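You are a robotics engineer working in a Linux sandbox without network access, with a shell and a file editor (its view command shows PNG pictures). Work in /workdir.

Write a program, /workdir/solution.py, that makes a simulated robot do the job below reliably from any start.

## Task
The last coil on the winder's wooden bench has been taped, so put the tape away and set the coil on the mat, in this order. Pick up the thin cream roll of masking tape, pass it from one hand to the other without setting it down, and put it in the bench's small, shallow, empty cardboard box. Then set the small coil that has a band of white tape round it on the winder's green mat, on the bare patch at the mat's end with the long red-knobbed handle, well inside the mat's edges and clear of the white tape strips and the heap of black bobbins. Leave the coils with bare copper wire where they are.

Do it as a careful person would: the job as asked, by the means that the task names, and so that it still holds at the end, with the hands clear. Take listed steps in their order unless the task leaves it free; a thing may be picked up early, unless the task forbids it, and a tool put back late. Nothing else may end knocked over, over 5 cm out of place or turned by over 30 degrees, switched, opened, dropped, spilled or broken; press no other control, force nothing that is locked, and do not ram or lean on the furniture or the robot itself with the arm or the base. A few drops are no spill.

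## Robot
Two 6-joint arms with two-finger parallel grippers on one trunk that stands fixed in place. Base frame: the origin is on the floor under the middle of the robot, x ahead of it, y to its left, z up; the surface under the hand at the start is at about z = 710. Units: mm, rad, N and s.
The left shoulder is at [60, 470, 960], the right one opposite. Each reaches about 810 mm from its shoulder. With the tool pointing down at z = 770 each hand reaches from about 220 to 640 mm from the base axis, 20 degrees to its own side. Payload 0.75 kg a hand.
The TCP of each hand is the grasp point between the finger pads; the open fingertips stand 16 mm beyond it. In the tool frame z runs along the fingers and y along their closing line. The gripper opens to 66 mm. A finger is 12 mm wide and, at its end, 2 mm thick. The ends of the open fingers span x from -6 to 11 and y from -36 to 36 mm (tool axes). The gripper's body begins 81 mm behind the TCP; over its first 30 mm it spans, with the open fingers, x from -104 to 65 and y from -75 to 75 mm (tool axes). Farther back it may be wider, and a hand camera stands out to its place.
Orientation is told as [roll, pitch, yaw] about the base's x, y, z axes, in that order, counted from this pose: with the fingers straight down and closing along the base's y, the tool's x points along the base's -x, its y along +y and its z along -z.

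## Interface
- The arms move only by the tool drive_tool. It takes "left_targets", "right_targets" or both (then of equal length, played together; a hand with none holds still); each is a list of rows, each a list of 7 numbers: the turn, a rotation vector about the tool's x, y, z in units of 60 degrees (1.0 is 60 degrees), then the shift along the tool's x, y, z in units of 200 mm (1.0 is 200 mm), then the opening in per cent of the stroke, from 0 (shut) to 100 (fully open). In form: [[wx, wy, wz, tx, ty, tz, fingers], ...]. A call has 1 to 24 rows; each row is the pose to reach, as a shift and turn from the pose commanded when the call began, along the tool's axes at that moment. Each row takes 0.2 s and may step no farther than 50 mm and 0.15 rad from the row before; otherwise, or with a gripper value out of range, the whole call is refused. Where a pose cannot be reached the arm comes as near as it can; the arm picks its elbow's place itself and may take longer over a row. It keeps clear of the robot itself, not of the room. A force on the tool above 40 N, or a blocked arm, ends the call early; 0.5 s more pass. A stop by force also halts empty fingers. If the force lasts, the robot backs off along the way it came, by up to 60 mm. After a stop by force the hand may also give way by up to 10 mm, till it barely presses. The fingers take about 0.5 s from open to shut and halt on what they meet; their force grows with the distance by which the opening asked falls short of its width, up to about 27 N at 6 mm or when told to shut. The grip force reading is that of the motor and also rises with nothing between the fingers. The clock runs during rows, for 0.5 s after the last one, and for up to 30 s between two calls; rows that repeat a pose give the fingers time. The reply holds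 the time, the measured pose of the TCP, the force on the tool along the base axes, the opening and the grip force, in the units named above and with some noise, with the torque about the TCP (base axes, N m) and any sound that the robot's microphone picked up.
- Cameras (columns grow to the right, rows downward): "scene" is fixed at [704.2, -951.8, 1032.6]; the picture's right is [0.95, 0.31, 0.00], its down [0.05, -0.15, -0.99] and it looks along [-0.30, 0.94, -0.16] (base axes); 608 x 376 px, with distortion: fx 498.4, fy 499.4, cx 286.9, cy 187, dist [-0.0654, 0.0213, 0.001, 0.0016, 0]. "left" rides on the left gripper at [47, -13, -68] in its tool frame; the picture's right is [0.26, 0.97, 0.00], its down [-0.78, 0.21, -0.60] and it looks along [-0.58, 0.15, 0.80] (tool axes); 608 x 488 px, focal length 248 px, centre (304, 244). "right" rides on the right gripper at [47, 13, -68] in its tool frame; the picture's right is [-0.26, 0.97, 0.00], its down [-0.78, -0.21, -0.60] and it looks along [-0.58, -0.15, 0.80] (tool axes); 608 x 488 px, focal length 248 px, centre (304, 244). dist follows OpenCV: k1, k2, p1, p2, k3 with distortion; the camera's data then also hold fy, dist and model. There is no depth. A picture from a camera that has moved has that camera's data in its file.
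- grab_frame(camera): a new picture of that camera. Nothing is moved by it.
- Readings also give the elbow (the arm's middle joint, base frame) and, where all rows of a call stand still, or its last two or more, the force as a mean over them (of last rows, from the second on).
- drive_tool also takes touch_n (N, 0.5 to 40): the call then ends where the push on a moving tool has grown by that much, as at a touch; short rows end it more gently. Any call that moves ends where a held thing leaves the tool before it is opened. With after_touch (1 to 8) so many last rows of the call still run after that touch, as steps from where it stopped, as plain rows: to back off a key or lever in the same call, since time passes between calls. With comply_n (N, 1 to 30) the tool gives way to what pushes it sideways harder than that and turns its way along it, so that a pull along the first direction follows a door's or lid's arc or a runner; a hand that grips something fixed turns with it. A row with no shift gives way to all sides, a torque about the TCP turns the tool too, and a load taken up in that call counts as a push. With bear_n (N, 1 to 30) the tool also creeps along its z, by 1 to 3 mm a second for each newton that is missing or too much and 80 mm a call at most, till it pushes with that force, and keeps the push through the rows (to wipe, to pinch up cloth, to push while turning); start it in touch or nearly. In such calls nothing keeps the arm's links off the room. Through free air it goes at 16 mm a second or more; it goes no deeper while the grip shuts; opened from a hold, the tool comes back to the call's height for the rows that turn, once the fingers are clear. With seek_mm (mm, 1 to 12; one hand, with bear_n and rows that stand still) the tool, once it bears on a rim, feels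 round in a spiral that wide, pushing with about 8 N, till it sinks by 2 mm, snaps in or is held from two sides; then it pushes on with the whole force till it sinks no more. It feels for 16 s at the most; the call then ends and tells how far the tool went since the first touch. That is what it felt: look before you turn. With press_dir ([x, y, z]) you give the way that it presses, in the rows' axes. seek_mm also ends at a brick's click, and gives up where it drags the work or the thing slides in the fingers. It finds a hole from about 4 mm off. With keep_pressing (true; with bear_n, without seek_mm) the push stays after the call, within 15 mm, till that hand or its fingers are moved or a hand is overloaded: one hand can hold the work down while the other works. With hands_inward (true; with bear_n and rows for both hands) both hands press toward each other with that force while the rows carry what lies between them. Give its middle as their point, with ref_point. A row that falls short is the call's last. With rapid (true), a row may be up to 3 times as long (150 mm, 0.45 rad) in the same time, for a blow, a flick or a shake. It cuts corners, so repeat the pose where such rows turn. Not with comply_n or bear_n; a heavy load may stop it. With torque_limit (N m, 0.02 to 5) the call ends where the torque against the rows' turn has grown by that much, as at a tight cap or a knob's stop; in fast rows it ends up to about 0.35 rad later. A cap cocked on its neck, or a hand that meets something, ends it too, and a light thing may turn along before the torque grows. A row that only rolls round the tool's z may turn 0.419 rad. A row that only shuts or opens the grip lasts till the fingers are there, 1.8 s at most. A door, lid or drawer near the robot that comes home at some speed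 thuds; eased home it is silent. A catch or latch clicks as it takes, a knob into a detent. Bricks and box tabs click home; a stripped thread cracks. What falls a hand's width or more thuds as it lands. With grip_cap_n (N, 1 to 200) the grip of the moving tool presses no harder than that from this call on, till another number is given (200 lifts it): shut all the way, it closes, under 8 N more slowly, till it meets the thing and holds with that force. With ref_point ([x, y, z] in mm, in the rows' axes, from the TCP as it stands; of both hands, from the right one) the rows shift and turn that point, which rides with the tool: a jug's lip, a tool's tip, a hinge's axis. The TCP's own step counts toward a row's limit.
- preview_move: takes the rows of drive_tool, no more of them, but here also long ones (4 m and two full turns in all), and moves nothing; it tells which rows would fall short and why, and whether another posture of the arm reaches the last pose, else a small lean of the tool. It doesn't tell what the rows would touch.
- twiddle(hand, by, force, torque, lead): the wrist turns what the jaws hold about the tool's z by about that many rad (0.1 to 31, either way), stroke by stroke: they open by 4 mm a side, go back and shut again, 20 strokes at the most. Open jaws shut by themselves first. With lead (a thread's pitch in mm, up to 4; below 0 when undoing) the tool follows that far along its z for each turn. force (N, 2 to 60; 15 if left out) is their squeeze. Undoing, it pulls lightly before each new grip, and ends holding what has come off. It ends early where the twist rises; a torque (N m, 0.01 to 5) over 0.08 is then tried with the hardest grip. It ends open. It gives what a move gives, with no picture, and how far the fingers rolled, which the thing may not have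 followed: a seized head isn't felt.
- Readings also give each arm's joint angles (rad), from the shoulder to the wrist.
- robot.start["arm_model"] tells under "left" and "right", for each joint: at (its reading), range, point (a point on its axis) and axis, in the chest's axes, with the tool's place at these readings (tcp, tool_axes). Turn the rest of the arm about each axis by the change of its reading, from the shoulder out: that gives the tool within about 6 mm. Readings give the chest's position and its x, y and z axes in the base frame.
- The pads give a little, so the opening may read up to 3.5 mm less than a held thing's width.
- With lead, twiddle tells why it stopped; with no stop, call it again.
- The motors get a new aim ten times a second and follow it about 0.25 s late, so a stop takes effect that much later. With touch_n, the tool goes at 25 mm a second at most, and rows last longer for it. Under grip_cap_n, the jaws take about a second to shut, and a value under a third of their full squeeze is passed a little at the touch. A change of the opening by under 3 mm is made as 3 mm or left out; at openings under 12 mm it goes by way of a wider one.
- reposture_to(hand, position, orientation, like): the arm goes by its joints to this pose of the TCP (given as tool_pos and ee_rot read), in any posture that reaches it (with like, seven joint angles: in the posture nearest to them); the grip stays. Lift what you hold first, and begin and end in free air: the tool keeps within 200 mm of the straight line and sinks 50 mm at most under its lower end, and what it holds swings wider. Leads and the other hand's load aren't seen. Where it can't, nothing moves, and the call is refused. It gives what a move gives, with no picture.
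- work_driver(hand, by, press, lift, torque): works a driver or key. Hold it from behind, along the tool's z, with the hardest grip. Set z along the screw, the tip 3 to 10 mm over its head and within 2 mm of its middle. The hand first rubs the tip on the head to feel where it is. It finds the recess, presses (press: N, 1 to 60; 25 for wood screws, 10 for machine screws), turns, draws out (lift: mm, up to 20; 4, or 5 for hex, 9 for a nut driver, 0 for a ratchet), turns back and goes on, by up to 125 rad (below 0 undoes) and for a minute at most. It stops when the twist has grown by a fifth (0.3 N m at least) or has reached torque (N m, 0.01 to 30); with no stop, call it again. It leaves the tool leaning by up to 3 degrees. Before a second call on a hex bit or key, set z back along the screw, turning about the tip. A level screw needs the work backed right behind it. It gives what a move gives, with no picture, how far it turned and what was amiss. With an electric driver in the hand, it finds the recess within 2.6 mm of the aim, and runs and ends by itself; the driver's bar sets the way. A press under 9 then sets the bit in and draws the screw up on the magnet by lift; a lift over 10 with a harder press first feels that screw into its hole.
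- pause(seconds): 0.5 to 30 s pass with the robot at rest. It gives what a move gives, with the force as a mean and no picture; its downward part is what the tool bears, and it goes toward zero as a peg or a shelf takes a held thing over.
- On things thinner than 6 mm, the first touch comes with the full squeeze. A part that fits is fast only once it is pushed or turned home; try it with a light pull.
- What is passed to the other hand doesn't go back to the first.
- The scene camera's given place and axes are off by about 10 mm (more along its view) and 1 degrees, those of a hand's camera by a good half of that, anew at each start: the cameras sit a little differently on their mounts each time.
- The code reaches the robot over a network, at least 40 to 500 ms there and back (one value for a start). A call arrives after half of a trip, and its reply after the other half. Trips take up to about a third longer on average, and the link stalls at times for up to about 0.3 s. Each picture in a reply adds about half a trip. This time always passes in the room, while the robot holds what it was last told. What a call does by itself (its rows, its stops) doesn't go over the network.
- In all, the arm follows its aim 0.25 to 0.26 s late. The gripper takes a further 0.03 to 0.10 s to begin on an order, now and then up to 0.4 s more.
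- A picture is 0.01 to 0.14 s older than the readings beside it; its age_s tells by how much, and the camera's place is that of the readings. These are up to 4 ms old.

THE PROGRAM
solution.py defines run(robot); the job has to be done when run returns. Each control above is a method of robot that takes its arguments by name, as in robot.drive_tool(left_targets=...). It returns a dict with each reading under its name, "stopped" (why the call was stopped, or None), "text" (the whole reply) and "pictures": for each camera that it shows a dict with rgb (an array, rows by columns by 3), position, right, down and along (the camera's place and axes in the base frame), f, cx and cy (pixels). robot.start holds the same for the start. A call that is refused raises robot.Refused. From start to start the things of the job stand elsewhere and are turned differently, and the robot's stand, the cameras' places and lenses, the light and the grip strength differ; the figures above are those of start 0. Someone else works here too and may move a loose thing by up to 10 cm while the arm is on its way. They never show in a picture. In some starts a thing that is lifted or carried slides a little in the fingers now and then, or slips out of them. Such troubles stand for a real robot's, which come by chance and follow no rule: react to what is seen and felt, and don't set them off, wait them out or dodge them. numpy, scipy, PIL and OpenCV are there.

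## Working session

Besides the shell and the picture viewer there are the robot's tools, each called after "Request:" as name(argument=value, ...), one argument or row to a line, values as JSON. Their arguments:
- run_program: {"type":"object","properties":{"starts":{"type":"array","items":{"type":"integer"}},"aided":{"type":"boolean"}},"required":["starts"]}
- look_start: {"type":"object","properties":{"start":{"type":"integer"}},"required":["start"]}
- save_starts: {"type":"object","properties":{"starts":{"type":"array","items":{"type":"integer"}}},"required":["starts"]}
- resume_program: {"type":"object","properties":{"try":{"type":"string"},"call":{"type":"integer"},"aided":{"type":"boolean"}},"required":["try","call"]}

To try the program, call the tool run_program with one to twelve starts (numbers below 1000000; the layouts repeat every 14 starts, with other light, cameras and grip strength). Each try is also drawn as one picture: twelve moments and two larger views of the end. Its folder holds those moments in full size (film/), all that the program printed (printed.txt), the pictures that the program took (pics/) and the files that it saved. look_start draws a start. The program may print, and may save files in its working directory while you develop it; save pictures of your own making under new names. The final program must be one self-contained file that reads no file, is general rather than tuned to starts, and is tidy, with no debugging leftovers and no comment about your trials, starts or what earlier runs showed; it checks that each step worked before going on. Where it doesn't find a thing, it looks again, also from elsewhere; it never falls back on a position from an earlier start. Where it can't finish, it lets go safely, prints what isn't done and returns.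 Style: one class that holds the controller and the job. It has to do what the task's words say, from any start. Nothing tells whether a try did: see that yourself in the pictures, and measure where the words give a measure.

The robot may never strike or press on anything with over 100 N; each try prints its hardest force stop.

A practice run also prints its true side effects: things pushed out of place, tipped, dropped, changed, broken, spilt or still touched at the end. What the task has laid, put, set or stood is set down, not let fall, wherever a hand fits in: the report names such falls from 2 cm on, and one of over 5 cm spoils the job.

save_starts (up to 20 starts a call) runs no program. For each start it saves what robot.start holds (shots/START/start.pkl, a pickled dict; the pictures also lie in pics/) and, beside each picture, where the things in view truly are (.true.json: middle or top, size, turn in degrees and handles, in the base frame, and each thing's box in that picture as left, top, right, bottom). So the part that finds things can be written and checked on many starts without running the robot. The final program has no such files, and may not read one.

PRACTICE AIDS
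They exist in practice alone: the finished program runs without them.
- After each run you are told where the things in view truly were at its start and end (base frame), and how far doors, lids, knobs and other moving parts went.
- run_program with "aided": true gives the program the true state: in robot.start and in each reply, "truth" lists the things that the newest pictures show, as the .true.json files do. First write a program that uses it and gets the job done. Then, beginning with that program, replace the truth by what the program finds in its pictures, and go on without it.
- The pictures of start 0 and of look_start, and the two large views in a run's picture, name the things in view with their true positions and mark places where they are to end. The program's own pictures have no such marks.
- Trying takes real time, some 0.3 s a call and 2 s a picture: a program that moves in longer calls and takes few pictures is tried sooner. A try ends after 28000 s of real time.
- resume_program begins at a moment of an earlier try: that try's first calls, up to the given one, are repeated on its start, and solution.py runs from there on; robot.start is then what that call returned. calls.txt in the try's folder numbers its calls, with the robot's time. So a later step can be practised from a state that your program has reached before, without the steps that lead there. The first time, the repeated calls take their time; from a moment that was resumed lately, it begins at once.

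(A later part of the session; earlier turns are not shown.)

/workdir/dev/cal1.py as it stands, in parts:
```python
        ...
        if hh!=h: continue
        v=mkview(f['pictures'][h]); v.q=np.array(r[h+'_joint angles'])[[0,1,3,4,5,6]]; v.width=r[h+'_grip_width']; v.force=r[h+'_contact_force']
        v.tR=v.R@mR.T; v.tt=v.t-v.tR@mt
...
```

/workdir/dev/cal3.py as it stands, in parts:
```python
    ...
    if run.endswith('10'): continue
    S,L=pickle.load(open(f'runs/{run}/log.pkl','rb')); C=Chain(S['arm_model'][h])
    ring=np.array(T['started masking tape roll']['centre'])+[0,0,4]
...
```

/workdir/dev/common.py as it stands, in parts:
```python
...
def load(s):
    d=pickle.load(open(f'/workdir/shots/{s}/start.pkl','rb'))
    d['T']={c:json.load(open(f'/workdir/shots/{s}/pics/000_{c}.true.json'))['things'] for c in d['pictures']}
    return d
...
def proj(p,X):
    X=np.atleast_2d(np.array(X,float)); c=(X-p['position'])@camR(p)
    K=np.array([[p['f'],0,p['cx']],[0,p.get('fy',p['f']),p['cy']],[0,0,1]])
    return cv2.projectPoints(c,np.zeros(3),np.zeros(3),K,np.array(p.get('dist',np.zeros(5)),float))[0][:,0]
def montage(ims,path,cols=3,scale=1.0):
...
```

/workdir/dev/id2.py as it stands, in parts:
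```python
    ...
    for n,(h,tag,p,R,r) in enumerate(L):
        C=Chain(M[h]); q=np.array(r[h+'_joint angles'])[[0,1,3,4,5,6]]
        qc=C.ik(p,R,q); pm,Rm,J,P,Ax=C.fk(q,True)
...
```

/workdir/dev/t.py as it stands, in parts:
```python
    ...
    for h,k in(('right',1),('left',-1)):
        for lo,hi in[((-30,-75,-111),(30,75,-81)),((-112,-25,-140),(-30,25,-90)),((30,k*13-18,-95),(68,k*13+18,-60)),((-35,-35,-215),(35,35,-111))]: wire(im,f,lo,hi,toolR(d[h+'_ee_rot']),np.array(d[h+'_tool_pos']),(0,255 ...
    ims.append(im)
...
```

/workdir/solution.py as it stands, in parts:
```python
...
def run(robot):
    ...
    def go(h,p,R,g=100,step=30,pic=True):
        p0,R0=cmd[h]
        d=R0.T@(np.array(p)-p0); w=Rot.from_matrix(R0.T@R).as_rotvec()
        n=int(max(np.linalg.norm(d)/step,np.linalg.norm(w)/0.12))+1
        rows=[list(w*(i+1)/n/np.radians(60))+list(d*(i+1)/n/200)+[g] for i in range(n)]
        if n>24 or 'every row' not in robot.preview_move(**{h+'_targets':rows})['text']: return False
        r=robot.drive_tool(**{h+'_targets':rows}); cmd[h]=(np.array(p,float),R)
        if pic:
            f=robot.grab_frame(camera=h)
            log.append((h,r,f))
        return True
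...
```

View /workdir/pics/a.png

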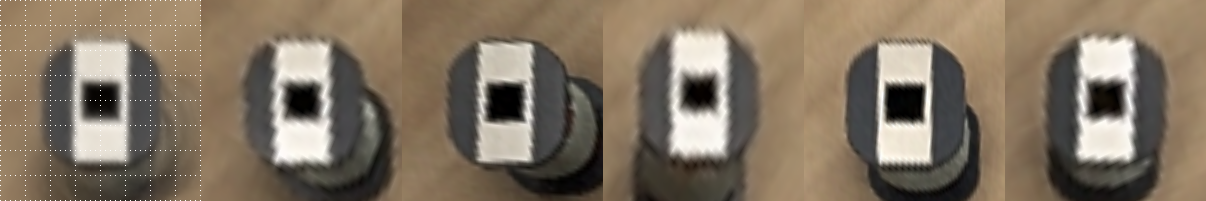

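```bash
cd /workdir && cat > main.py <<'E'
"""Put the masking tape in the box by way of both hands, then set the taped coil on the mat.

The hand cameras find the things by their outlines. One Kalman filter holds the places of the
things together with the arms' joint errors and the cameras' mounts, so that every picture also
calibrates the robot. Poses are 4 x 4 matrices in the base frame, in mm and rad.
"""
import itertools
from types import SimpleNamespace

import cv2
import numpy as np
from numpy.linalg import inv, norm
from scipy.spatial.transform import Rotation

SIDE = {"left": 1, "right": -1}
OTHER = {"left": "right", "right": "left"}
DOWN = np.diag([-1.0, 1.0, -1.0, 1.0])

# The robot: stroke, usable joint range, and the outline of an open fingertip in the tool frame.
STROKE = 66.0
TIP_X, TIP_Z = 4.0, 16.0
JOINT_LOW = np.array([-2.0, -0.9, 0.45, -2.95, 0.25, -2.95])
JOINT_HIGH = np.array([2.0, 1.17, 2.8, 2.95, 2.05, 2.95])
FINGERTIP = np.array([[12.1, 39.2, 2.3], [9.3, 33.3, 16.3], [-0.8, 33.0, 15.7], [-5.1, 33.9, 1.7]])

# The things. Each one's frame lies in its top face; the mat's at its front corner by the handle.
BENCH_Z = 710.0
ROLL_OUTER, ROLL_INNER, ROLL_WALL, ROLL_HEIGHT = 46.0, 38.0, 42.0, 8.0
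BOX_LENGTH, BOX_WIDTH, BOX_HEIGHT, BOX_FLOOR = 80.0, 60.0, 70.0, 3.0
MAT_HEIGHT, MAT_LENGTH = 90.0, 600.0
COIL_HEIGHT = 19.0
LOOSE = (80, 80, 0.3, 0.002, 0.002, 0.3)
HELD = (4, 4, 4, 0.1, 0.1, 0.001)


# ---------------------------------------------------------------- geometry

def unit(vectors):
    return vectors / np.maximum(norm(vectors, axis=-1, keepdims=True), 1e-9)


def shift(x=0.0, y=0.0, z=0.0):
    pose = np.eye(4)
    pose[:3, 3] = x, y, z
    return pose


def spin(axis, angles):
    """Turns about the axis "x", "y" or "z"."""
    i, j = {"x": (1, 2), "y": (2, 0), "z": (0, 1)}[axis]
    poses = np.tile(np.eye(4), np.shape(angles) + (1, 1))
    poses[..., i, i] = poses[..., j, j] = np.cos(angles)
    poses[..., j, i], poses[..., i, j] = np.sin(angles), -np.sin(angles)
    return poses


def frame(values):
    """Poses from six numbers each: a shift and a rotation vector."""
    flat = np.reshape(values, (-1, 6))
    poses = np.tile(np.eye(4), (len(flat), 1, 1))
    poses[:, :3, 3] = flat[:, :3]
    poses[:, :3, :3] = Rotation.from_rotvec(np.array(flat[:, 3:])).as_matrix()
    return poses.reshape(np.shape(values)[:-1] + (4, 4))


def apply(poses, points):
    return points @ np.swapaxes(poses[..., :3, :3], -1, -2) + poses[..., None, :3, 3]


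def gap(a, b):
    return norm(a[:3, 3] - b[:3, 3])


def pointing(heading, tilt=0.0):
    """The tool pointing down, then tipped toward the heading; its camera is at the rear."""
    return spin("z", heading) @ spin("y", -tilt) @ DOWN


def pinch(heading, tilt):
    """The tool pose that has the lowest corner of its fingertips on the plane z = 0."""
    return shift(z=5 * abs(np.sin(tilt))) @ pointing(heading, tilt) @ shift(-TIP_X, 0, -TIP_Z)


def all_round(count):
    return np.arange(count) * 2 * np.pi / count


def straight_edge(a, b, count):
    """Outline rows (a point and the way to its bright side) of an edge bright on its left."""
    a, b = np.array([*a, 0.0]), np.array([*b, 0.0])
    points = a + (b - a) * np.linspace(0, 1, count + 2)[1:-1, None]
    return np.c_[points, np.tile(np.cross([0, 0, 1], unit(b - a)), (count, 1))]


def rectangle(x, y, count):
    """The outline of a rectangle that is bright outside."""
    corners = [(x, y), (x, -y), (-x, -y), (-x, y), (x, y)]
    return np.vstack([straight_edge(a, b, count) for a, b in zip(corners, corners[1:])])


RADII = spin("z", all_round(36))[:, :3, 0]
OUTLINES = {
    "roll": np.r_[np.c_[ROLL_OUTER * RADII, -RADII], np.c_[ROLL_INNER * RADII, RADII]],
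    "box": rectangle(BOX_LENGTH, BOX_WIDTH, 16),
    "mat": np.r_[straight_edge((0, 0), (130, 0), 16), straight_edge((0, 160), (0, 0), 16),
                 straight_edge((0, MAT_LENGTH), (0, 200), 32),
                 straight_edge((130, MAT_LENGTH), (0, MAT_LENGTH), 16)],
}


# ---------------------------------------------------------------- pictures

def pixels(view, points):
    """The pixels of points given in the camera's frame."""
    return points[..., :2] / np.maximum(points[..., 2:], 1.0) * view.focal + view.centre


def read(image, where):
    """The image between its pixels; zero outside it."""
    flat = np.clip(where, -9, 9999).astype(np.float32).reshape(-1, where.shape[-2], 2)
    values = cv2.remap(image, flat[..., 0], flat[..., 1], cv2.INTER_LINEAR)
    return values.reshape(where.shape[:-1] + image.shape[2:])


def disc(radius):
    return cv2.getStructuringElement(cv2.MORPH_ELLIPSE, (2 * radius + 1, 2 * radius + 1))


def chart(view, plane, half, step):
    """A grid in a plane, and the pixels that show it."""
    x, y = np.meshgrid(*(np.arange(-h, h + step / 2, step) for h in half), indexing="ij")
    grid = np.dstack([x, y, 0 * x])
    return grid, pixels(view, apply(inv(view.pose) @ plane, grid))


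def edge_pixels(view, local, points, tangents):
    """The pixels of edge points, and the edges' normals in the picture."""
    where = pixels(view, apply(local, points))
    along = unit(pixels(view, apply(local, points + 0.1 * tangents)) - where)
    return where, along[:, ::-1] * [1, -1]


def snap(image, where, normals, reach):
    """The steepest rise of the image along each normal: its pixel and its slope."""
    offsets = np.linspace(-1, 1, 41) * np.reshape(reach, (-1, 1)) * np.ones((len(where), 1))
    line = where[:, None] + offsets[..., None] * normals[:, None]
    slope = read(image, line + normals[:, None] / 2) - read(image, line - normals[:, None] / 2)
    peak = slope.argmax(1)
    near = abs(offsets - offsets[np.arange(len(peak)), peak, None]) < 1.5
    weight = (slope - 0.7 * slope.max(1, keepdims=True)).clip(0) * near + 1e-9
    found = where + normals * ((weight * offsets).sum(1) / weight.sum(1))[:, None]
    return found, slope.max(1) * (peak > 0) * (peak < 40)


def scan(view, image, outline, plane, half, yaws, contrast):
    """The poses in a plane at which the image's edges fit an outline best."""
    step, pad = 2.5, int(norm(outline[:, :2], axis=1).max() / 2.5) + 2
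    grid, where = chart(view, plane, half, step)
    top = cv2.GaussianBlur(read(image, where), (0, 0), 0.5)
    hidden = cv2.erode(read(view.clear, where), disc(1)) < 0.99
    dx, dy = np.gradient(top)
    size = np.hypot(dx, dy) + 1e-6
    strength = np.minimum(size / contrast, 1)
    answers = []
    for x, y, _ in RADII.astype(np.float32):
        answer = strength * ((dx * x + dy * y) / size * 8 - 7).clip(0)
        answer[hidden] = 0.3
        answers.append(np.pad(cv2.dilate(answer, np.ones((3, 3))), pad, constant_values=0.3))
    rows, columns = top.shape
    scores = np.zeros((len(yaws), rows, columns), np.float32)
    for score, yaw in zip(scores, yaws):
        cells = np.round(apply(spin("z", yaw), outline[:, :3]) / step).astype(int) + pad
        ways = np.round((np.arctan2(outline[:, 4], outline[:, 3]) + yaw) * 18 / np.pi).astype(int)
        for (i, j, _), way in zip(cells, ways):
            score += answers[way % 36][i:i + rows, j:j + columns]
    poses = []
    while len(poses) < 4 and scores.max() > 0.45 * len(outline):
        k, i, j = np.unravel_index(scores.argmax(), scores.shape)
        poses.append(plane @ shift(*grid[i, j]) @ spin("z", yaws[k]))
        scores[:, max(i - 2, 0):i + 3, max(j - 2, 0):j + 3] = 0
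    return poses


def trace(view, image, outline, pose, least):
    """Fit an outline to the edges near a pose. None where too few of them show."""
    points, bright = outline[:, :3], outline[:, 3:]
    tangents = np.cross(bright, [0, 0, 1])
    local, moved = inv(view.pose) @ pose, np.zeros(6)
    stiffness = np.diag(np.array([15, 15, 15, 0.08, 0.08, 0.08]) ** -2.0)
    for reach in (6, 3.5, 2):
        here = local @ frame(moved)
        where, normals = edge_pixels(view, here, points, tangents)
        scale = ((pixels(view, apply(here, points + bright)) - where) * normals).sum(1)
        found, slope = snap(image, where, normals, np.clip(reach * scale, 1.5, 18))
        shown = (read(view.clear, where) > 0.99) & (scale > 0.15)
        good = shown & (slope > least) & (read(view.clear, found) > 0.99)
        if good.sum() < 12:
            return None
        tolerance = np.maximum(0.5 * scale, 0.9)
        for _ in range(5):
            trials = local @ frame(moved + 1e-4 * np.eye(7, 6, -1))
            miss = ((pixels(view, apply(trials, points)) - found) * normals).sum(-1)
            slopes = (miss[1:] - miss[0]) / 1e-4
            weighted = slopes * good / (1 + (miss[0] / tolerance * 3 / reach) ** 2)
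            moved -= np.linalg.solve(weighted @ slopes.T + stiffness,
                                     weighted @ miss[0] + stiffness @ moved)
    good &= abs(miss[0]) < tolerance
    return SimpleNamespace(pose=pose @ frame(moved), good=good, shown=shown, points=points[good],
                           found=found[good], normals=normals[good])


def find_outline(view, name, plane, half, yaws=(0.0,)):
    """The best sighting of the roll, box or mat in a part of a plane, or None."""
    image, least, cover = {"roll": (view.light, 0.05, 0.33), "box": (view.light, 0.02, 0.45),
                           "mat": (view.green, 0.05, 0.25)}[name]
    outline = OUTLINES[name]
    fits = [trace(view, image, outline, pose, least)
            for pose in scan(view, image, outline, plane, half, yaws, 2.5 * least)]
    fits = [fit for fit in fits
            if fit and fit.good.mean() >= cover and fit.good.sum() >= 0.65 * fit.shown.sum()]
    return max(fits, key=lambda fit: fit.good.sum(), default=None)


def find_fingertip(view, local, side):
    """The dark outline of one open fingertip, in the form that trace gives."""
    corners = FINGERTIP * [1, side, 1]
    parts = np.linspace(0, 1, 9)[1:-1, None]
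    points = np.vstack([a + (b - a) * parts for a, b in zip(corners, corners[1:])])
    tangents = -side * np.repeat(unit(np.diff(corners, axis=0)), len(parts), 0)
    where, normals = edge_pixels(view, local, points, tangents)
    trials = where + np.mgrid[-45:46, -45:46].reshape(2, -1).T[:, None]
    inside, outside = (read(view.light, trials + k * normals) for k in (-2, 2))
    where = trials[((outside - inside).clip(-0.4, 0.4) - 0.2 * inside).mean(1).argmax()]
    found, slope = snap(view.grey, where, normals, 3)
    good = slope > 5
    if good.reshape(3, -1).sum(1).min() < 5:
        return None
    return SimpleNamespace(points=points[good], found=found[good], normals=normals[good])


def coil_pattern(yaw):
    """A coil from above at 0.75 mm a pixel: dark flange, bright plate and black hole."""
    x, y = np.mgrid[-16:16.01:0.25, -16:16.01:0.25]
    a, b = abs(x * np.cos(yaw) + y * np.sin(yaw)), abs(y * np.cos(yaw) - x * np.sin(yaw))
    pattern = np.where(np.hypot((a - 4).clip(0), (b - 3).clip(0)) < 9, 0.3, 0.5)
    pattern[(a < 12) & (b < 5.25)] = 0.9
    pattern[(a < 3.75) & (b < 3.75)] = 0.0
    return cv2.blur(pattern.astype(np.float32), (5, 5))[7:-7:3, 7:-7:3]


def match_coil(view, near, half):
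    """The top of an upright coil near a pose, and how well it fits (up to 1)."""
    grid, where = chart(view, near, (half + 15, half + 15), 0.75)
    top = np.sqrt(read(view.grey, where))
    best, pose = -1.0, near
    for yaw in all_round(48)[:24]:
        pattern = coil_pattern(yaw)
        _, score, _, (j, i) = cv2.minMaxLoc(cv2.matchTemplate(top, pattern, cv2.TM_CCOEFF_NORMED))
        if score > best:
            middle = grid[i + len(pattern) // 2, j + len(pattern) // 2]
            best, pose = score, near @ shift(*middle) @ spin("z", yaw)
    return pose, best


# ---------------------------------------------------------------- the controller and the job

class TapeAndCoilJob:
    def __init__(self, robot):
        self.robot = robot
        self.reading = robot.start
        self.slots, self.anchors = {}, {}
        self.state, self.cov = np.zeros(0), np.zeros((0, 0))
        self.arms, self.joints, self.aim, self.wood = {}, {}, {}, {}
        self.trim = {hand: np.zeros(6) for hand in SIDE}
        self.opening = {hand: STROKE for hand in SIDE}
        self.load = {hand: None for hand in SIDE}
        self.coils = []
        self.taker = None
        self.admit("bench", None, shift(z=BENCH_Z), (0, 0, 6, 0, 0, 0))
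        for hand in SIDE:
            self.set_up_arm(hand)

    # ------------------------------------------------------------ kinematics

    def set_up_arm(self, hand):
        """Take an arm's lengths and camera mount from the start, with their likely errors."""
        model = self.reading["arm_model"][hand]
        shoulder, elbow, wrist = np.array(model["point"])[[1, 3, 5]]
        upper, ahead = elbow - shoulder, unit((wrist - shoulder)[:2])
        self.arms[hand] = SimpleNamespace(
            shoulder=shoulder + self.reading["chest position"], upper=norm(upper),
            fore=norm(wrist - elbow), hand=norm(model["tcp"] - wrist),
            bend=np.arctan2(upper[:2] @ ahead, upper[2]) - model["at"][1])
        tool = self.read_tool(hand)
        self.joints[hand] = self.inverse(hand, tool)[0]
        mount = inv(tool) @ self.read_camera(self.reading["pictures"][hand])
        self.admit(hand + " camera", hand, mount, (5, 5, 6, 0.009, 0.009, 0.009))
        self.admit(hand, None, None, (0.015, 0.015, 0.02, 0.045, 0.045, 0.06))
        tips = self.forward(hand, self.joints[hand] + 1e-4 * np.eye(7, 6, -1))[:, :3, 3]
        slopes, slot = (tips[1:] - tips[0]) / 1e-4, self.slots[hand]
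        self.cov[slot, slot] = inv(inv(self.cov[slot, slot]) + slopes @ slopes.T / 6 ** 2)

    def read_tool(self, hand):
        turn = Rotation.from_euler("xyz", self.reading[hand + "_ee_rot"]).as_rotvec()
        return frame(np.r_[self.reading[hand + "_tool_pos"], turn]) @ DOWN

    @staticmethod
    def read_camera(picture):
        axes = np.array([picture["right"], picture["down"], picture["along"]]).T
        return frame(np.r_[picture["position"], Rotation.from_matrix(axes).as_rotvec()])

    def elbow(self, hand, joints):
        """The frame at the elbow, with its z along the forearm."""
        arm = self.arms[hand]
        return (shift(*arm.shoulder) @ spin("z", joints[..., 0]) @ spin("y", joints[..., 1] + arm.bend)
                @ shift(z=arm.upper) @ spin("y", joints[..., 2] - arm.bend))

    def forward(self, hand, joints):
        arm = self.arms[hand]
        return (self.elbow(hand, joints) @ shift(z=arm.fore) @ spin("z", joints[..., 3])
                @ spin("y", joints[..., 4]) @ spin("z", joints[..., 5]) @ shift(z=arm.hand))

    def inverse(self, hand, poses):
        """The joint angles for tool poses, and how far they stay inside the usable range."""
        arm = self.arms[hand]
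        x, y, z = np.moveaxis(poses[..., :3, 3] - arm.hand * poses[..., :3, 2] - arm.shoulder, -1, 0)
        cosine = (x * x + y * y + z * z - arm.upper ** 2 - arm.fore ** 2) / (2 * arm.upper * arm.fore)
        fold = np.arccos(np.clip(cosine, -1, 1))
        inner = np.arctan2(arm.fore * np.sin(fold), arm.upper + arm.fore * np.cos(fold))
        first = np.stack([np.arctan2(y, x), np.arctan2(np.hypot(x, y), z) - inner - arm.bend,
                          fold + arm.bend], -1)
        rest = inv(self.elbow(hand, first)) @ poses
        last = np.stack([np.arctan2(rest[..., 1, 2], rest[..., 0, 2]),
                         np.arccos(np.clip(rest[..., 2, 2], -1, 1)),
                         np.arctan2(rest[..., 2, 1], -rest[..., 2, 0])], -1)
        joints = np.concatenate([first, last], -1)
        slack = np.minimum(joints - JOINT_LOW, JOINT_HIGH - joints).min(-1)
        return joints, slack - np.maximum(cosine - 1, 0)

    # ------------------------------------------------------------ the filter

    def admit(self, name, parent, anchor, spread):
        """Start a thing's estimate anew: its pose on its parent and the spread of that pose."""
        if name not in self.slots:
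            self.slots[name] = slice(len(self.state), len(self.state) + 6)
            self.state, self.cov = np.pad(self.state, (0, 6)), np.pad(self.cov, (0, 6))
        slot = self.slots[name]
        self.anchors[name] = parent, anchor
        self.state[slot] = self.cov[slot] = self.cov[:, slot] = 0
        self.loosen(name, spread)

    def loosen(self, name, spread):
        slot = self.slots[name]
        self.cov[slot, slot] += np.diag(np.square(spread) * np.ones(6))

    def pose(self, name, states=None):
        """Where a hand, a camera or a thing is believed to be."""
        errors = (self.state if states is None else states)[..., self.slots[name]]
        if name in SIDE:
            return self.forward(name, self.joints[name] + errors)
        parent, anchor = self.anchors[name]
        return (self.pose(parent, states) if parent else np.eye(4)) @ anchor @ frame(errors)

    def posture(self, hand):
        """The joint angles that the arm is believed to have truly."""
        return self.joints[hand] + self.state[self.slots[hand]]

    def fuse(self, view, name, fit, noise=0.7):
        """Update the filter with a sighting. False if that contradicts what is known."""
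        camera, count, state = view.hand + " camera", len(self.state), self.state
        scatter = noise ** 2 * (np.eye(len(fit.points)) + 0.3 + 0.3 * fit.normals @ fit.normals.T)
        for _ in range(4):
            trials = state + 1e-5 * np.eye(count + 1, count, -1)
            local = inv(self.pose(camera, trials)) @ self.pose(name, trials)
            miss = ((pixels(view, apply(local, fit.points)) - fit.found) * fit.normals).sum(-1)
            slopes = (miss[1:] - miss[0]).T / 1e-5
            surprise = slopes @ (state - self.state) - miss[0]
            weight = inv(slopes @ self.cov @ slopes.T + scatter)
            gain = self.cov @ slopes.T @ weight
            state = self.state + gain @ surprise
        if not surprise @ weight @ surprise < 25 + 0.6 * len(surprise):
            return False
        keep = np.eye(count) - gain @ slopes
        self.state, self.cov = state, keep @ self.cov @ keep.T + gain @ scatter @ gain.T
        view.pose = self.pose(camera)
        return True

    def level(self, view, pose, height):
        """A seen pose laid flat, and slid along the line of sight to a height over the bench."""
        eye = view.pose[:3, 3]
        ray = pose[:3, 3] - eye
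        place = eye + ray * (self.pose("bench")[2, 3] + height - eye[2]) / ray[2]
        return shift(*place) @ spin("z", np.arctan2(pose[1, 0], pose[0, 0]))

    def settle(self, view, name, fit, height, noise=0.7):
        """Fuse a sighting of a resting thing; if it is not where it was, it has been moved."""
        if name in self.anchors and self.fuse(view, name, fit, noise):
            return True
        before = self.state.copy(), self.cov.copy(), dict(self.slots), dict(self.anchors)
        self.admit(name, "bench", inv(self.pose("bench")) @ self.level(view, fit.pose, height), LOOSE)
        if self.fuse(view, name, fit, noise):
            return True
        self.state, self.cov, self.slots, self.anchors = before
        return False

    # ------------------------------------------------------------ looking

    def take_view(self, hand, picture=None):
        """A hand camera's picture, with its believed pose and the part the fingers leave clear."""
        picture = picture or self.robot.grab_frame(camera=hand)["pictures"][hand]
        tool = self.read_camera(picture) @ inv(self.anchors[hand + " camera"][1])
        self.joints[hand] = self.inverse(hand, tool)[0]
        self.loosen(hand, 0.0006)
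        rgb = cv2.GaussianBlur(np.asarray(picture["rgb"], np.float32), (0, 0), 0.7)
        grey = rgb.mean(2)
        view = SimpleNamespace(
            hand=hand, pose=self.pose(hand + " camera"), focal=picture["f"], seen=set(),
            centre=np.array([picture["cx"], picture["cy"]]) - 0.5, rgb=rgb, grey=grey,
            light=np.log(grey + 40), clear=np.zeros_like(grey), coils=[],
            green=((rgb[..., 1] - rgb[..., 0]) / (rgb[..., 1] + 40)).clip(0))
        width = self.width(hand)
        if width > STROKE - 1:
            for side in (-1, 1):
                fit = find_fingertip(view, inv(view.pose) @ self.pose(hand), side)
                if fit:
                    self.fuse(view, hand, fit, 1.2)
        view.clear[4:-4, 4:-4] = 1
        finger = np.array([(x, width / 2 + y, z) for z, span, thick in
                           ((17.5, (-2.5, 11), 2), (-30, (-19, 22), 22), (-48, (-19, 22), 22))
                           for x in span for y in (-1, thick)])
        for side in (-1, 1):
            corners = pixels(view, apply(inv(view.pose) @ self.pose(hand), finger * [1, side, 1]))
            cv2.fillConvexPoly(view.clear, cv2.convexHull(corners.astype(np.int32)), 0)
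        return view

    def look(self, hand, picture=None):
        """Take a picture and update all that it shows. Its field seen names those things."""
        view = self.take_view(hand, picture)
        self.see_mat(view)
        if "roll" in self.load.values():
            self.see_held_roll(view)
        else:
            self.see_on_bench(view, "roll", ROLL_HEIGHT, (0.0,))
        self.see_on_bench(view, "box", BOX_HEIGHT, all_round(90)[:45])
        if "mat" in self.anchors and not self.load[hand]:
            self.see_coils(view)
        return view

    def see_mat(self, view):
        if "mat" in self.anchors:
            fit = find_outline(view, "mat", self.pose("mat"), (60, 60), np.linspace(-0.1, 0.1, 21))
            known = fit and self.fuse(view, "mat", fit, 2.0)
        else:
            plane = self.pose("bench") @ shift(600, -50, MAT_HEIGHT)
            fit = find_outline(view, "mat", plane, (200, 500), np.linspace(-0.25, 0.25, 41))
            known = fit and fit.good[:16].sum() >= 5 and self.settle(view, "mat", fit, MAT_HEIGHT, 2.0)
        if known:
            view.seen.add("mat")

    def see_on_bench(self, view, name, height, yaws):
        fit = find_outline(view, name, self.pose("bench") @ shift(410, -20, height), (290, 500), yaws)
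        if fit and name == "roll" and self.in_box(self.level(view, fit.pose, height)):
            height += BOX_FLOOR
        if fit and self.settle(view, name, fit, height, 0.7 if name == "roll" else 1.2):
            view.seen.add(name)

    def see_held_roll(self, view):
        """Follow the face of the held roll that is turned to this camera."""
        roll = self.pose("roll")
        behind = (inv(roll) @ view.pose)[2, 3] < 0
        face = shift(z=-ROLL_HEIGHT) @ spin("x", np.pi) if behind else np.eye(4)
        fit = find_outline(view, "roll", roll @ face, (75, 75))
        if fit:
            fit.points = apply(face, fit.points)
            self.loosen("roll", np.multiply(HELD, 0.4))
            if self.fuse(view, "roll", fit, 1.2):
                view.seen.add("roll")

    def in_box(self, pose):
        if "box" not in self.anchors:
            return False
        x, y, _ = (inv(self.pose("box")) @ pose)[:3, 3]
        return abs(x) < BOX_LENGTH and abs(y) < BOX_WIDTH

    def see_coils(self, view):
        """Note the coils in view: small patches on the bench that are not the wood's colour."""
        step, plane = 1.5, self.pose("mat") @ shift(-185, 300, COIL_HEIGHT / 2 - MAT_HEIGHT)
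        grid, where = chart(view, plane, (215, 400), step)
        top, clear = read(view.rgb, where), read(view.clear, where) > 0.99
        clear &= norm(apply(plane, grid) - view.pose[:3, 3], axis=2) < 2.6 * (view.pose - plane)[2, 3]
        if clear.sum() < 2000:
            return
        wood = self.wood.setdefault(view.hand, np.median(top[clear], 0))
        top[~clear] = np.median(top[clear], 0)
        around = cv2.medianBlur(top.mean(2).astype(np.uint8), 51)
        tint = (top + 4) / (wood + 4)
        odd = (tint[..., 2] > 1.25 * tint[..., 0]) | (tint[..., 0] > 1.3 * tint[..., 1])
        odd = (odd | (top.mean(2) < 0.5 * around)).astype(np.uint8)
        odd = cv2.morphologyEx(cv2.morphologyEx(odd, cv2.MORPH_CLOSE, disc(2)), cv2.MORPH_OPEN, disc(5))
        inner = cv2.erode(clear.astype(np.uint8), disc(1))
        for contour in cv2.findContours(odd, cv2.RETR_LIST, cv2.CHAIN_APPROX_NONE)[0]:
            (j, i), size, _ = cv2.minAreaRect(contour)
            whole = inner[contour[:, 0, 1], contour[:, 0, 0]].mean() > 0.9
            if whole and odd[int(i), int(j)] and 17 < step * min(size) < 38 and step * max(size) < 75:
                self.note_coil(view, plane @ shift(*grid[int(i), int(j)]))

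    def note_coil(self, view, middle):
        top, score = match_coil(view, middle @ shift(z=COIL_HEIGHT / 2), 9)
        upright = score > 0.6
        pose = top if upright else middle @ shift(z=COIL_HEIGHT / 2)
        coil = min(self.coils, key=lambda known: gap(known.pose, pose), default=None)
        if coil is None or gap(coil.pose, pose) > 24:
            coil = SimpleNamespace(copper=None, detail=0.0)
            self.coils.append(coil)
        coil.pose, coil.upright, coil.score = pose, upright, score
        view.coils.append(coil)
        if upright:
            self.judge_winding(view, coil)

    def judge_winding(self, view, coil):
        """Keep the share of copper on a coil's barrel from the view that shows most of it."""
        eye = view.pose[:3, 3] - coil.pose[:3, 3]
        hidden = 2.5 + 4.5 * eye[2] / max(norm(eye[:2]), 1)
        depths = np.arange(max(hidden, 5), 13.5, 0.5)
        detail = len(depths) * 0.5 * view.focal * norm(eye[:2]) / norm(eye) ** 2
        if detail > coil.detail:
            ways = spin("z", np.arctan2(eye[1], eye[0]) + np.linspace(-0.7, 0.7, 9))[:, :3, 0]
            barrel = coil.pose[:3, 3] + 10.5 * ways - depths[:, None, None] * [0, 0, 1]
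            tint = (read(view.rgb, pixels(view, apply(inv(view.pose), barrel))) + 2) / self.wood[view.hand]
            coil.copper, coil.detail = np.mean(tint[..., 0] > 1.1 * tint[..., 1]), detail

    def viewpoints(self, hand):
        side = SIDE[hand]
        return [shift(x, side * y, z) @ pointing(-side * heading, tilt) for x, y, z, heading, tilt in (
            (370, 320, 1000, 0.0, -0.3), (400, 130, 970, 0.6, -0.3), (470, 230, 960, 0.2, -0.1),
            (330, 0, 980, 1.1, -0.2), (330, 330, 900, 0.9, -0.1), (440, 80, 880, 0.3, 0.2))]

    def search(self, name, hands):
        """Look from one place after another until a thing shows."""
        for hand in hands:
            self.park(OTHER[hand])
            for pose in self.viewpoints(hand):
                self.travel(hand, pose)
                if name in self.look(hand).seen:
                    return
        raise RuntimeError(f"the {name} was not found")

    # ------------------------------------------------------------ keeping clear

    def obstacles(self):
        """Blocks (pose, low corner, high corner) that stand for the room; the bench is the first."""
        blocks = [(self.pose("bench"), (0, -700, -50), (1200, 900, 0)),
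                  (np.eye(4), (-150, -625, 770), (172, 625, 835))]
        for arm in self.arms.values():
            blocks.append((shift(*arm.shoulder), (-70, -70, -130), (70, 70, 40)))
        if "mat" in self.anchors:
            parts = [((-6, -3, -18), (300, 603, 0)), ((125, 15, 0), (300, 585, 45)),
                     ((145, -50, -90), (450, 0, 215)), ((165, 0, 90), (450, 650, 250)),
                     ((190, -200, 150), (400, -20, 350)), ((60, 630, 60), (400, 950, 350)),
                     ((-140, 640, -90), (145, 875, 55))]
            parts += [((86, y - 18, 120), (200, y + 18, 162)) for y in range(74, 600, 100)]
            blocks += [(self.pose("mat"), low, high) for low, high in parts]
        if "box" in self.anchors:
            for half in (self.pose("box"), self.pose("box") @ spin("z", np.pi)):
                blocks += [(half, (BOX_LENGTH, -75, -BOX_HEIGHT), (BOX_LENGTH + 18, 75, 1)),
                           (half, (-92, BOX_WIDTH, -BOX_HEIGHT), (92, BOX_WIDTH + 22, 1))]
        return blocks

    def spheres(self, hand, joints, opening):
        """Balls that cover the fingers (the first eight), hand, forearm and load."""
        balls = [(x, side * (opening / 2 + y), z, radius) for side in (-1, 1) for x, y, z, radius in
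                 ((4, 2, 10, 7), (4, 5, -8, 12), (3, 9, -30, 19), (0, 10, -58, 23))]
        balls += [(0, y, -96, 27) for y in (-50, -25, 0, 25, 50)]
        balls += [(-50, 0, -112, 20), (-85, 0, -110, 31), (51, -13 * SIDE[hand], -76, 19)]
        balls += [(0, 0, z, 37) for z in (-135, -170, -200)]
        if self.load[hand] == "roll":
            held = inv(self.pose(hand)) @ self.pose("roll") @ shift(z=-ROLL_HEIGHT / 2)
            balls += [(*point, 6) for point in apply(held, ROLL_WALL * RADII[::3])]
        balls = np.array(balls, float)
        forearm = np.array([(0, 0, z, 34) for z in (0, 60, 120, 170, 215, 260)], float)
        centres = np.concatenate([apply(self.forward(hand, joints), balls[:, :3]),
                                  apply(self.elbow(hand, joints), forearm[:, :3])], -2)
        return centres, np.r_[balls[:, 3], forearm[:, 3]]

    def clearance(self, hand, joints, opening, surface=None, target=None):
        """How far postures keep from all else. Fingers may come to the height surface."""
        centres, radii = self.spheres(hand, joints, opening)
        blocks = self.obstacles()
        blocks += [(coil.pose, (-15, -15, -COIL_HEIGHT), (15, 15, 3))
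                   for coil in self.coils if coil is not target]
        other = OTHER[hand]
        others, sizes = self.spheres(other, self.posture(other), self.width(other))
        nearest = (norm(centres[..., None, :] - others[sizes > 6], axis=-1) - sizes[sizes > 6]).min(-1)
        for pose, low, high in blocks:
            local = apply(inv(pose), centres)
            outside = np.maximum(np.array(low) - local, local - np.array(high))
            distance = norm(outside.clip(0), axis=-1) + outside.max(-1).clip(None, 0)
            if surface is not None and pose[2, 3] + high[2] < surface + 1:
                distance[..., radii < 13] = np.inf
            nearest = np.minimum(nearest, distance)
        return (nearest - radii).min(-1)

    def rate(self, hand, poses, opening, surface=None, target=None):
        """How good tool poses are; below zero they are out of reach or touch something."""
        joints, slack = self.inverse(hand, np.asarray(poses))
        room = self.clearance(hand, joints, opening, surface, target)
        merit = 40 + np.minimum(room, 22) + 60 * np.minimum(slack, 0.2)
        merit -= 1.5 * abs(joints[..., [3, 5]]).sum(-1)
        return np.where((room > 2) & (slack > 0), merit, merit - 200)

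    @staticmethod
    def best(options, merits, what):
        if np.max(merits) < 0:
            raise RuntimeError(f"there is no free way to {what}")
        return options[int(np.argmax(merits))]

    # ------------------------------------------------------------ moving

    def width(self, hand):
        return self.reading[hand + "_grip_width"]

    def note_reply(self, reply):
        self.reading = reply
        for hand in SIDE:
            joints = self.inverse(hand, self.read_tool(hand))[0]
            self.loosen(hand, 0.0015 * min(abs(joints - self.joints[hand]).max(), 1))
            self.joints[hand] = joints

    def fix_aim(self, hand):
        """Command the pose that the hand is in, so that the rows have a known origin."""
        tool = self.read_tool(hand)
        self.aim[hand], self.trim[hand] = self.inverse(hand, tool)[0], np.zeros(6)
        try:
            self.note_reply(self.robot.reposture_to(
                hand=hand, position=self.reading[hand + "_tool_pos"],
                orientation=self.reading[hand + "_ee_rot"], like=self.reading[hand + "_joint angles"]))
        except self.robot.Refused:
            pass

    def send(self, hand, aims, openings):
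        """Drive through motor aims (joint angles), one a row."""
        for first in range(0, len(aims), 24):
            part = slice(first, first + 24)
            steps = inv(self.forward(hand, self.aim[hand])) @ self.forward(hand, np.array(aims[part]))
            rows = np.c_[Rotation.from_matrix(steps[:, :3, :3]).as_rotvec() / np.radians(60),
                         steps[:, :3, 3] / 200, np.clip(np.array(openings[part]) / STROKE * 100, 0, 100)]
            self.note_reply(self.robot.drive_tool(**{hand + "_targets": rows.tolist()}))
            self.aim[hand], self.opening[hand] = aims[part][-1], openings[part][-1]
            stopped = self.reading["stopped"]
            if stopped:
                self.fix_aim(hand)
                raise RuntimeError(f"the {hand} hand was stopped: {stopped}")

    def lead(self, hand, joints, way):
        """How far the aim has to lie from the joints to beat friction and sag, going that way."""
        arm = self.arms[hand]
        reach = arm.upper * np.sin(joints[1] + arm.bend) + arm.fore * np.sin(joints[1] + joints[2])
        sag = np.array([0, -0.052 * reach, -6.5, 0, 0, 0])
        friction = np.array([3.5, 0.047 * reach, 8.5, 4, 5.5, 6])
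        return (sag + way * friction) / 1000 + self.trim[hand]

    def follow(self, hand, path, pace, touching=False):
        """Move through true postures, by at most pace mm a row, easing in and out."""
        turns = abs(np.diff(path, axis=0))
        lengths = np.maximum(norm(np.diff(self.forward(hand, path)[:, :3, 3], axis=0), axis=1),
                             250 * norm(turns, axis=1))
        marks = np.r_[0, np.cumsum(lengths + 1e-6)]
        times = np.linspace(0, np.pi, int(1.5 * marks[-1] / pace) + 3)
        goals = np.array([np.interp(marks[-1] * (1 - np.cos(times)) / 2, marks, angles)
                          for angles in path.T]).T - self.state[self.slots[hand]]
        lead, corners = self.aim[hand] - goals[0], []
        for goal, step in zip(goals[1:], np.diff(goals, axis=0)):
            lead = lead + (self.lead(hand, goal, np.sign(step)) - lead) * (1 - np.exp(-abs(step) / 0.002))
            corners.append(goal + lead)
        aims = [self.aim[hand]]
        for corner in corners + [corners[-1], corners[-1], goals[-1] + self.lead(hand, goals[-1], 0)]:
            step = inv(self.forward(hand, aims[-1])) @ self.forward(hand, corner)
            size = max(norm(step[:3, 3]) / 45, Rotation.from_matrix(step[:3, :3]).magnitude() / 0.135)
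            aims += list(np.linspace(aims[-1], corner, int(size) + 2)[1:])
        self.send(hand, aims[1:], [self.opening[hand]] * (len(aims) - 1))
        if not touching:
            self.trim[hand] += 0.5 * np.clip(goals[-1] - self.joints[hand], -0.02, 0.02)
        self.check_load(hand)

    def line(self, hand, start, end):
        """The postures along a straight line between two tool poses."""
        step = inv(start) @ end
        values = np.r_[step[:3, 3], Rotation.from_matrix(step[:3, :3]).as_rotvec()]
        return self.inverse(hand, start @ frame(np.linspace(0, 1, 12)[:, None] * values))

    def slide(self, hand, pose, pace=12, touching=False):
        """Move straight to a pose nearby."""
        path, slack = self.line(hand, self.pose(hand), pose)
        if abs(np.diff(path, axis=0)).max() > 0.5 or slack[-1] < min(slack[0], -0.15):
            raise RuntimeError(f"the {hand} arm is at the end of its reach")
        self.follow(hand, path, pace, touching)

    def travel(self, hand, pose):
        """Go to a pose by the joints, rising at either end as far as needed to keep clear."""
        ends = []
        for end in (self.pose(hand), pose):
            inward = np.clip((380 - end[0, 3]) / 200, -1, 1)
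            lines = [self.line(hand, end, shift(inward * back, 0, rise) @ end)
                     for back, rise in ((0, 0), (0, 50), (50, 30), (50, 100), (90, 170))]
            ends.append([path for path, slack in lines if slack.min() >= min(slack[0], 0) - 0.05
                         and abs(np.diff(path, axis=0)).max() < 0.5])
        paths = np.array([np.r_[out, np.linspace(out[-1], back[-1], 30), back[::-1]]
                          for out, back in itertools.product(*ends)])
        room = self.clearance(hand, paths, self.width(hand))
        wanted = np.minimum(30, np.minimum(room[0, 0] + 2 * np.arange(-11, 43).clip(0),
                                           room[0, -1] + 2 * np.arange(42, -12, -1).clip(0)))
        merits = 100 + (room - wanted).min(1) - 3 * abs(np.diff(paths, axis=1)).max(2).sum(1)
        merits[room.min(1) < min(3, wanted.min() - 3)] = -1
        self.follow(hand, self.best(paths, merits, "the next pose"), 30)

    def park(self, hand):
        rest = self.viewpoints(hand)[0]
        if gap(self.pose(hand), rest) > 30:
            self.travel(hand, rest)

    def grip(self, hand, opening):
        """Move the fingers gently, with the arm at rest."""
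        width = self.width(hand)
        openings = list(np.linspace(width, opening, int(abs(opening - width) / 12) + 2)[1:]) + [opening] * 2
        self.send(hand, [self.aim[hand]] * len(openings), openings)

    def holds(self, hand, name):
        low, high = {"roll": (3, 13), "coil": (14, 33)}[name]
        return self.opening[hand] == 0 and low < self.width(hand) < high

    def check_load(self, hand):
        if self.load[hand] and not self.holds(hand, self.load[hand]):
            raise RuntimeError(f"the {self.load[hand]} is not in the {hand} hand")

    def close_on(self, hand, name):
        """Shut the fingers; from here on the thing's estimate rides with this hand."""
        self.grip(hand, 0)
        if not self.holds(hand, name):
            raise RuntimeError(f"the {hand} hand missed the {name}")
        self.admit(name, hand, inv(self.pose(hand)) @ self.pose(name), HELD)
        self.load[hand] = name

    def let_go(self, hand, opening):
        name, self.load[hand] = self.load[hand], None
        if name and self.anchors[name][0] == hand:
            del self.anchors[name]
        self.grip(hand, opening)

    def recover(self):
        """After a failed step, open the hands that hold nothing and draw them back."""
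        for hand in SIDE:
            if not (self.load[hand] and self.holds(hand, self.load[hand])):
                if self.opening[hand] < STROKE:
                    self.let_go(hand, max(self.opening[hand], self.width(hand) + 14))
                    self.slide(hand, self.pose(hand) @ shift(z=-70))
                    self.grip(hand, STROKE)

    # ------------------------------------------------------------ the tape

    def roll_grasps(self, hand):
        """Grasps across the roll's wall, relative to its middle, and their merits."""
        options = list(itertools.product(all_round(24), (-1, 1), (0, 0.2, 0.4, 0.55)))
        grasps = np.array([shift(z=-ROLL_HEIGHT) @ pinch(heading, tilt) @ shift(y=side * ROLL_WALL)
                           for heading, side, tilt in options])
        poses = shift(*self.pose("roll")[:3, 3]) @ grasps
        merits = self.rate(hand, [poses, shift(z=60) @ poses], 36, self.pose("bench")[2, 3]).min(0)
        return grasps, merits - 20 * np.array(options)[:, 2]

    def box_places(self, hand, held):
        """Tool poses, relative to the box, that lay a roll so held on its floor; their merits."""
        box, places, leans = self.pose("box"), [], []
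        outward = unit((box[:3, 3] - self.arms[hand].shoulder) * [1, 1, 0]) @ box[:3, :3]
        lowest = np.r_[apply(held @ shift(z=-ROLL_HEIGHT), ROLL_OUTER * RADII),
                       FINGERTIP[1:3] * [1, 0, 1]]
        for yaw, lean in itertools.product(all_round(24), (0, 0.12, 0.25, 0.4)):
            tool = frame(np.r_[0, 0, 0, lean * np.cross(outward, [0, 0, 1])]) @ spin("z", yaw) @ inv(held)
            x, y = -unit(tool[:2, 3]) * [17, 3]
            places.append(shift(x, y, BOX_FLOOR - BOX_HEIGHT - apply(tool, lowest)[:, 2].min()) @ tool)
            leans.append(lean)
        poses = box @ np.array(places)
        merits = self.rate(hand, [poses, shift(z=100) @ poses], 18, self.pose("bench")[2, 3]).min(0)
        return places, merits - 50 * np.array(leans)

    def taker_side(self, hand):
        """The side of its fingers on which a hand best holds the roll for the box; its merit."""
        merit, side = max((self.box_places(hand, inv(self.taking(side, 0)))[1].max(), side)
                          for side in (-1, 1))
        return side, merit

    @staticmethod
    def taking(side, heading):
        """The taker's grasp, relative to the face of the roll that it comes from."""
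        return shift(z=-ROLL_HEIGHT - 4) @ pinch(heading, 0) @ shift(y=side * ROLL_WALL)

    def choose_giver(self):
        merits = [min(self.roll_grasps(hand)[1].max(), self.taker_side(OTHER[hand])[1] + 12)
                  - SIDE[hand] * self.pose("roll")[1, 3] / 50 for hand in SIDE]
        return self.best(list(SIDE), merits, "the roll and the box")

    def pick_roll(self, hand):
        """Come down on the roll in steps, looking at each, and start over if it has moved."""
        for _ in range(4):
            planned = self.pose("roll")
            grasp = self.best(*self.roll_grasps(hand), "the roll")
            self.travel(hand, shift(*planned[:3, 3]) @ shift(z=70) @ grasp)
            for height in (35, 16, 0):
                if "roll" not in self.look(hand).seen:
                    raise RuntimeError("the roll is no longer where it was")
                if gap(self.pose("roll"), planned) > 12:
                    break
                if self.opening[hand] != 36:
                    self.grip(hand, 36)
                goal = shift(*self.pose("roll")[:3, 3]) @ shift(z=height) @ grasp
                self.slide(hand, goal, 6, touching=height == 0)
            else:
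                self.close_on(hand, "roll")
                self.slide(hand, shift(z=50) @ self.pose(hand))
                self.look(hand)
                return
        raise RuntimeError("the roll keeps moving")

    def meeting(self, giver, taker):
        """The giver's pose for the pass, and the taker's grasp from the roll's other face."""
        held = inv(self.pose(giver)) @ self.pose("roll")
        back = shift(z=-ROLL_HEIGHT) @ spin("x", np.pi)
        side = self.taker_side(taker)[0]
        grasp = max((back @ self.taking(side, heading) for heading in all_round(36)),
                    key=lambda pose: gap(pose, inv(held)))
        rolls = np.array([shift(x, 0, z) @ spin("x", SIDE[taker] * np.pi / 2) @ spin("z", turn)
                          for x in (340, 400) for z in (890, 930, 970) for turn in all_round(16)])
        gives, takes = rolls @ inv(held), rolls @ grasp
        merits = (self.rate(giver, [gives, gives @ shift(z=-60)], 30).min(0)
                  + self.rate(taker, [takes, takes @ shift(z=-60)], 36).min(0))
        merits += 10 * takes[:, 2, 0] - (rolls[:, 2, 3] - 890) / 20
        return self.best(gives, merits, "pass the roll"), grasp

    def pass_roll(self, giver, taker):
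        pose, grasp = self.meeting(giver, taker)
        self.travel(giver, pose)
        self.travel(taker, self.pose("roll") @ grasp @ shift(z=-65))
        for distance in (40, 22, 0):
            view = self.take_view(taker)
            self.see_held_roll(view)
            if "roll" not in view.seen:
                self.see_held_roll(self.take_view(giver))
            self.check_load(giver)
            if self.opening[taker] != 36:
                self.grip(taker, 36)
            self.slide(taker, self.pose("roll") @ grasp @ shift(z=-distance), 6)
        self.close_on(taker, "roll")
        turned = self.anchors["roll"][1] @ shift(z=-ROLL_HEIGHT) @ spin("x", np.pi)
        self.admit("roll", taker, turned, HELD)
        self.let_go(giver, 32)
        self.slide(giver, self.pose(giver) @ shift(z=-60))
        self.check_load(taker)
        self.taker = taker
        self.grip(giver, STROKE)

    def lay_roll(self, hand):
        """Lower the held roll to the box's floor, open a little and rise."""
        for _ in range(4):
            planned = self.pose("box")
            place = self.best(*self.box_places(hand, inv(self.pose(hand)) @ self.pose("roll")), "the box")
            self.travel(hand, shift(z=150) @ planned @ place)
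            if "box" not in self.look(hand).seen:
                self.search("box", (hand, OTHER[hand]))
                self.park(OTHER[hand])
            elif abs(self.pose("box") - planned)[:2] @ [100, 0, 0, 1] @ [1, 1] < 15:
                self.slide(hand, shift(z=90) @ self.pose("box") @ place)
                seen = self.look(hand).seen
                if abs(self.pose("box") - planned)[:2] @ [100, 0, 0, 1] @ [1, 1] < 15:
                    break
        else:
            raise RuntimeError("the box keeps moving")
        self.slide(hand, shift(z=75) @ self.pose("box") @ place, 6)
        self.slide(hand, shift(z=1) @ self.pose("box") @ place, 8, touching=True)
        self.let_go(hand, 20)
        self.slide(hand, shift(z=110) @ self.pose(hand))
        self.grip(hand, STROKE)

    def put_tape_away(self):
        """Go on from wherever the roll is until it is seen in the box."""
        hand = next((hand for hand in SIDE if self.load[hand] == "roll"), None)
        if hand is None:
            if "roll" not in self.anchors:
                self.search("roll", ("right", "left"))
            if self.taker and self.in_box(self.pose("roll")):
                return
            for each in SIDE:
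                self.park(each)
            hand = self.taker or self.choose_giver()
            try:
                self.pick_roll(hand)
            finally:
                if not self.load[hand]:
                    del self.anchors["roll"]
        if not self.taker:
            self.pass_roll(hand, OTHER[hand])
        self.park(OTHER[self.taker])
        self.lay_roll(self.taker)
        if "roll" not in self.look(self.taker).seen:
            self.search("roll", (self.taker, OTHER[self.taker]))
        if not self.in_box(self.pose("roll")):
            raise RuntimeError("the roll is not in the box")

    # ------------------------------------------------------------ the coil

    def inspect(self, coil):
        """Look at a coil's barrel from the side. False if the coil is not there."""
        poses = [shift(*coil.pose[:3, 3]) @ spin("z", heading) @ shift(-back, 0, up) @ pointing(0, tilt)
                 for heading in all_round(16) for back, up, tilt in ((70, 35, 0), (40, 45, 0.35), (100, 90, 0.35))]
        hand = "right" if coil.pose[1, 3] < 80 else "left"
        self.park(OTHER[hand])
        self.travel(hand, self.best(poses, self.rate(hand, poses, STROKE), "the coil"))
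        return any(seen is coil for seen in self.look(hand).coils)

    def find_taped_coil(self):
        """The coil whose barrel shows tape instead of copper."""
        places = [(hand, pose) for hand in ("right", "left") for pose in self.viewpoints(hand)]
        for hand, pose in places:
            for coil in sorted(self.coils, key=lambda coil: 0.5 if coil.copper is None else coil.copper):
                if coil.detail > 4 and coil.copper > 0.4:
                    continue
                coil.copper, coil.detail = None, 0.0
                if not self.inspect(coil):
                    self.coils = [known for known in self.coils if known is not coil]
                elif coil.detail > 2 and coil.copper < 0.3:
                    return coil
            self.park(OTHER[hand])
            self.travel(hand, pose)
            self.look(hand)
        raise RuntimeError("the taped coil was not found")

    def plan_coil(self, hand, coil):
        """A grasp relative to the coil's top, and that top's goal relative to the mat."""
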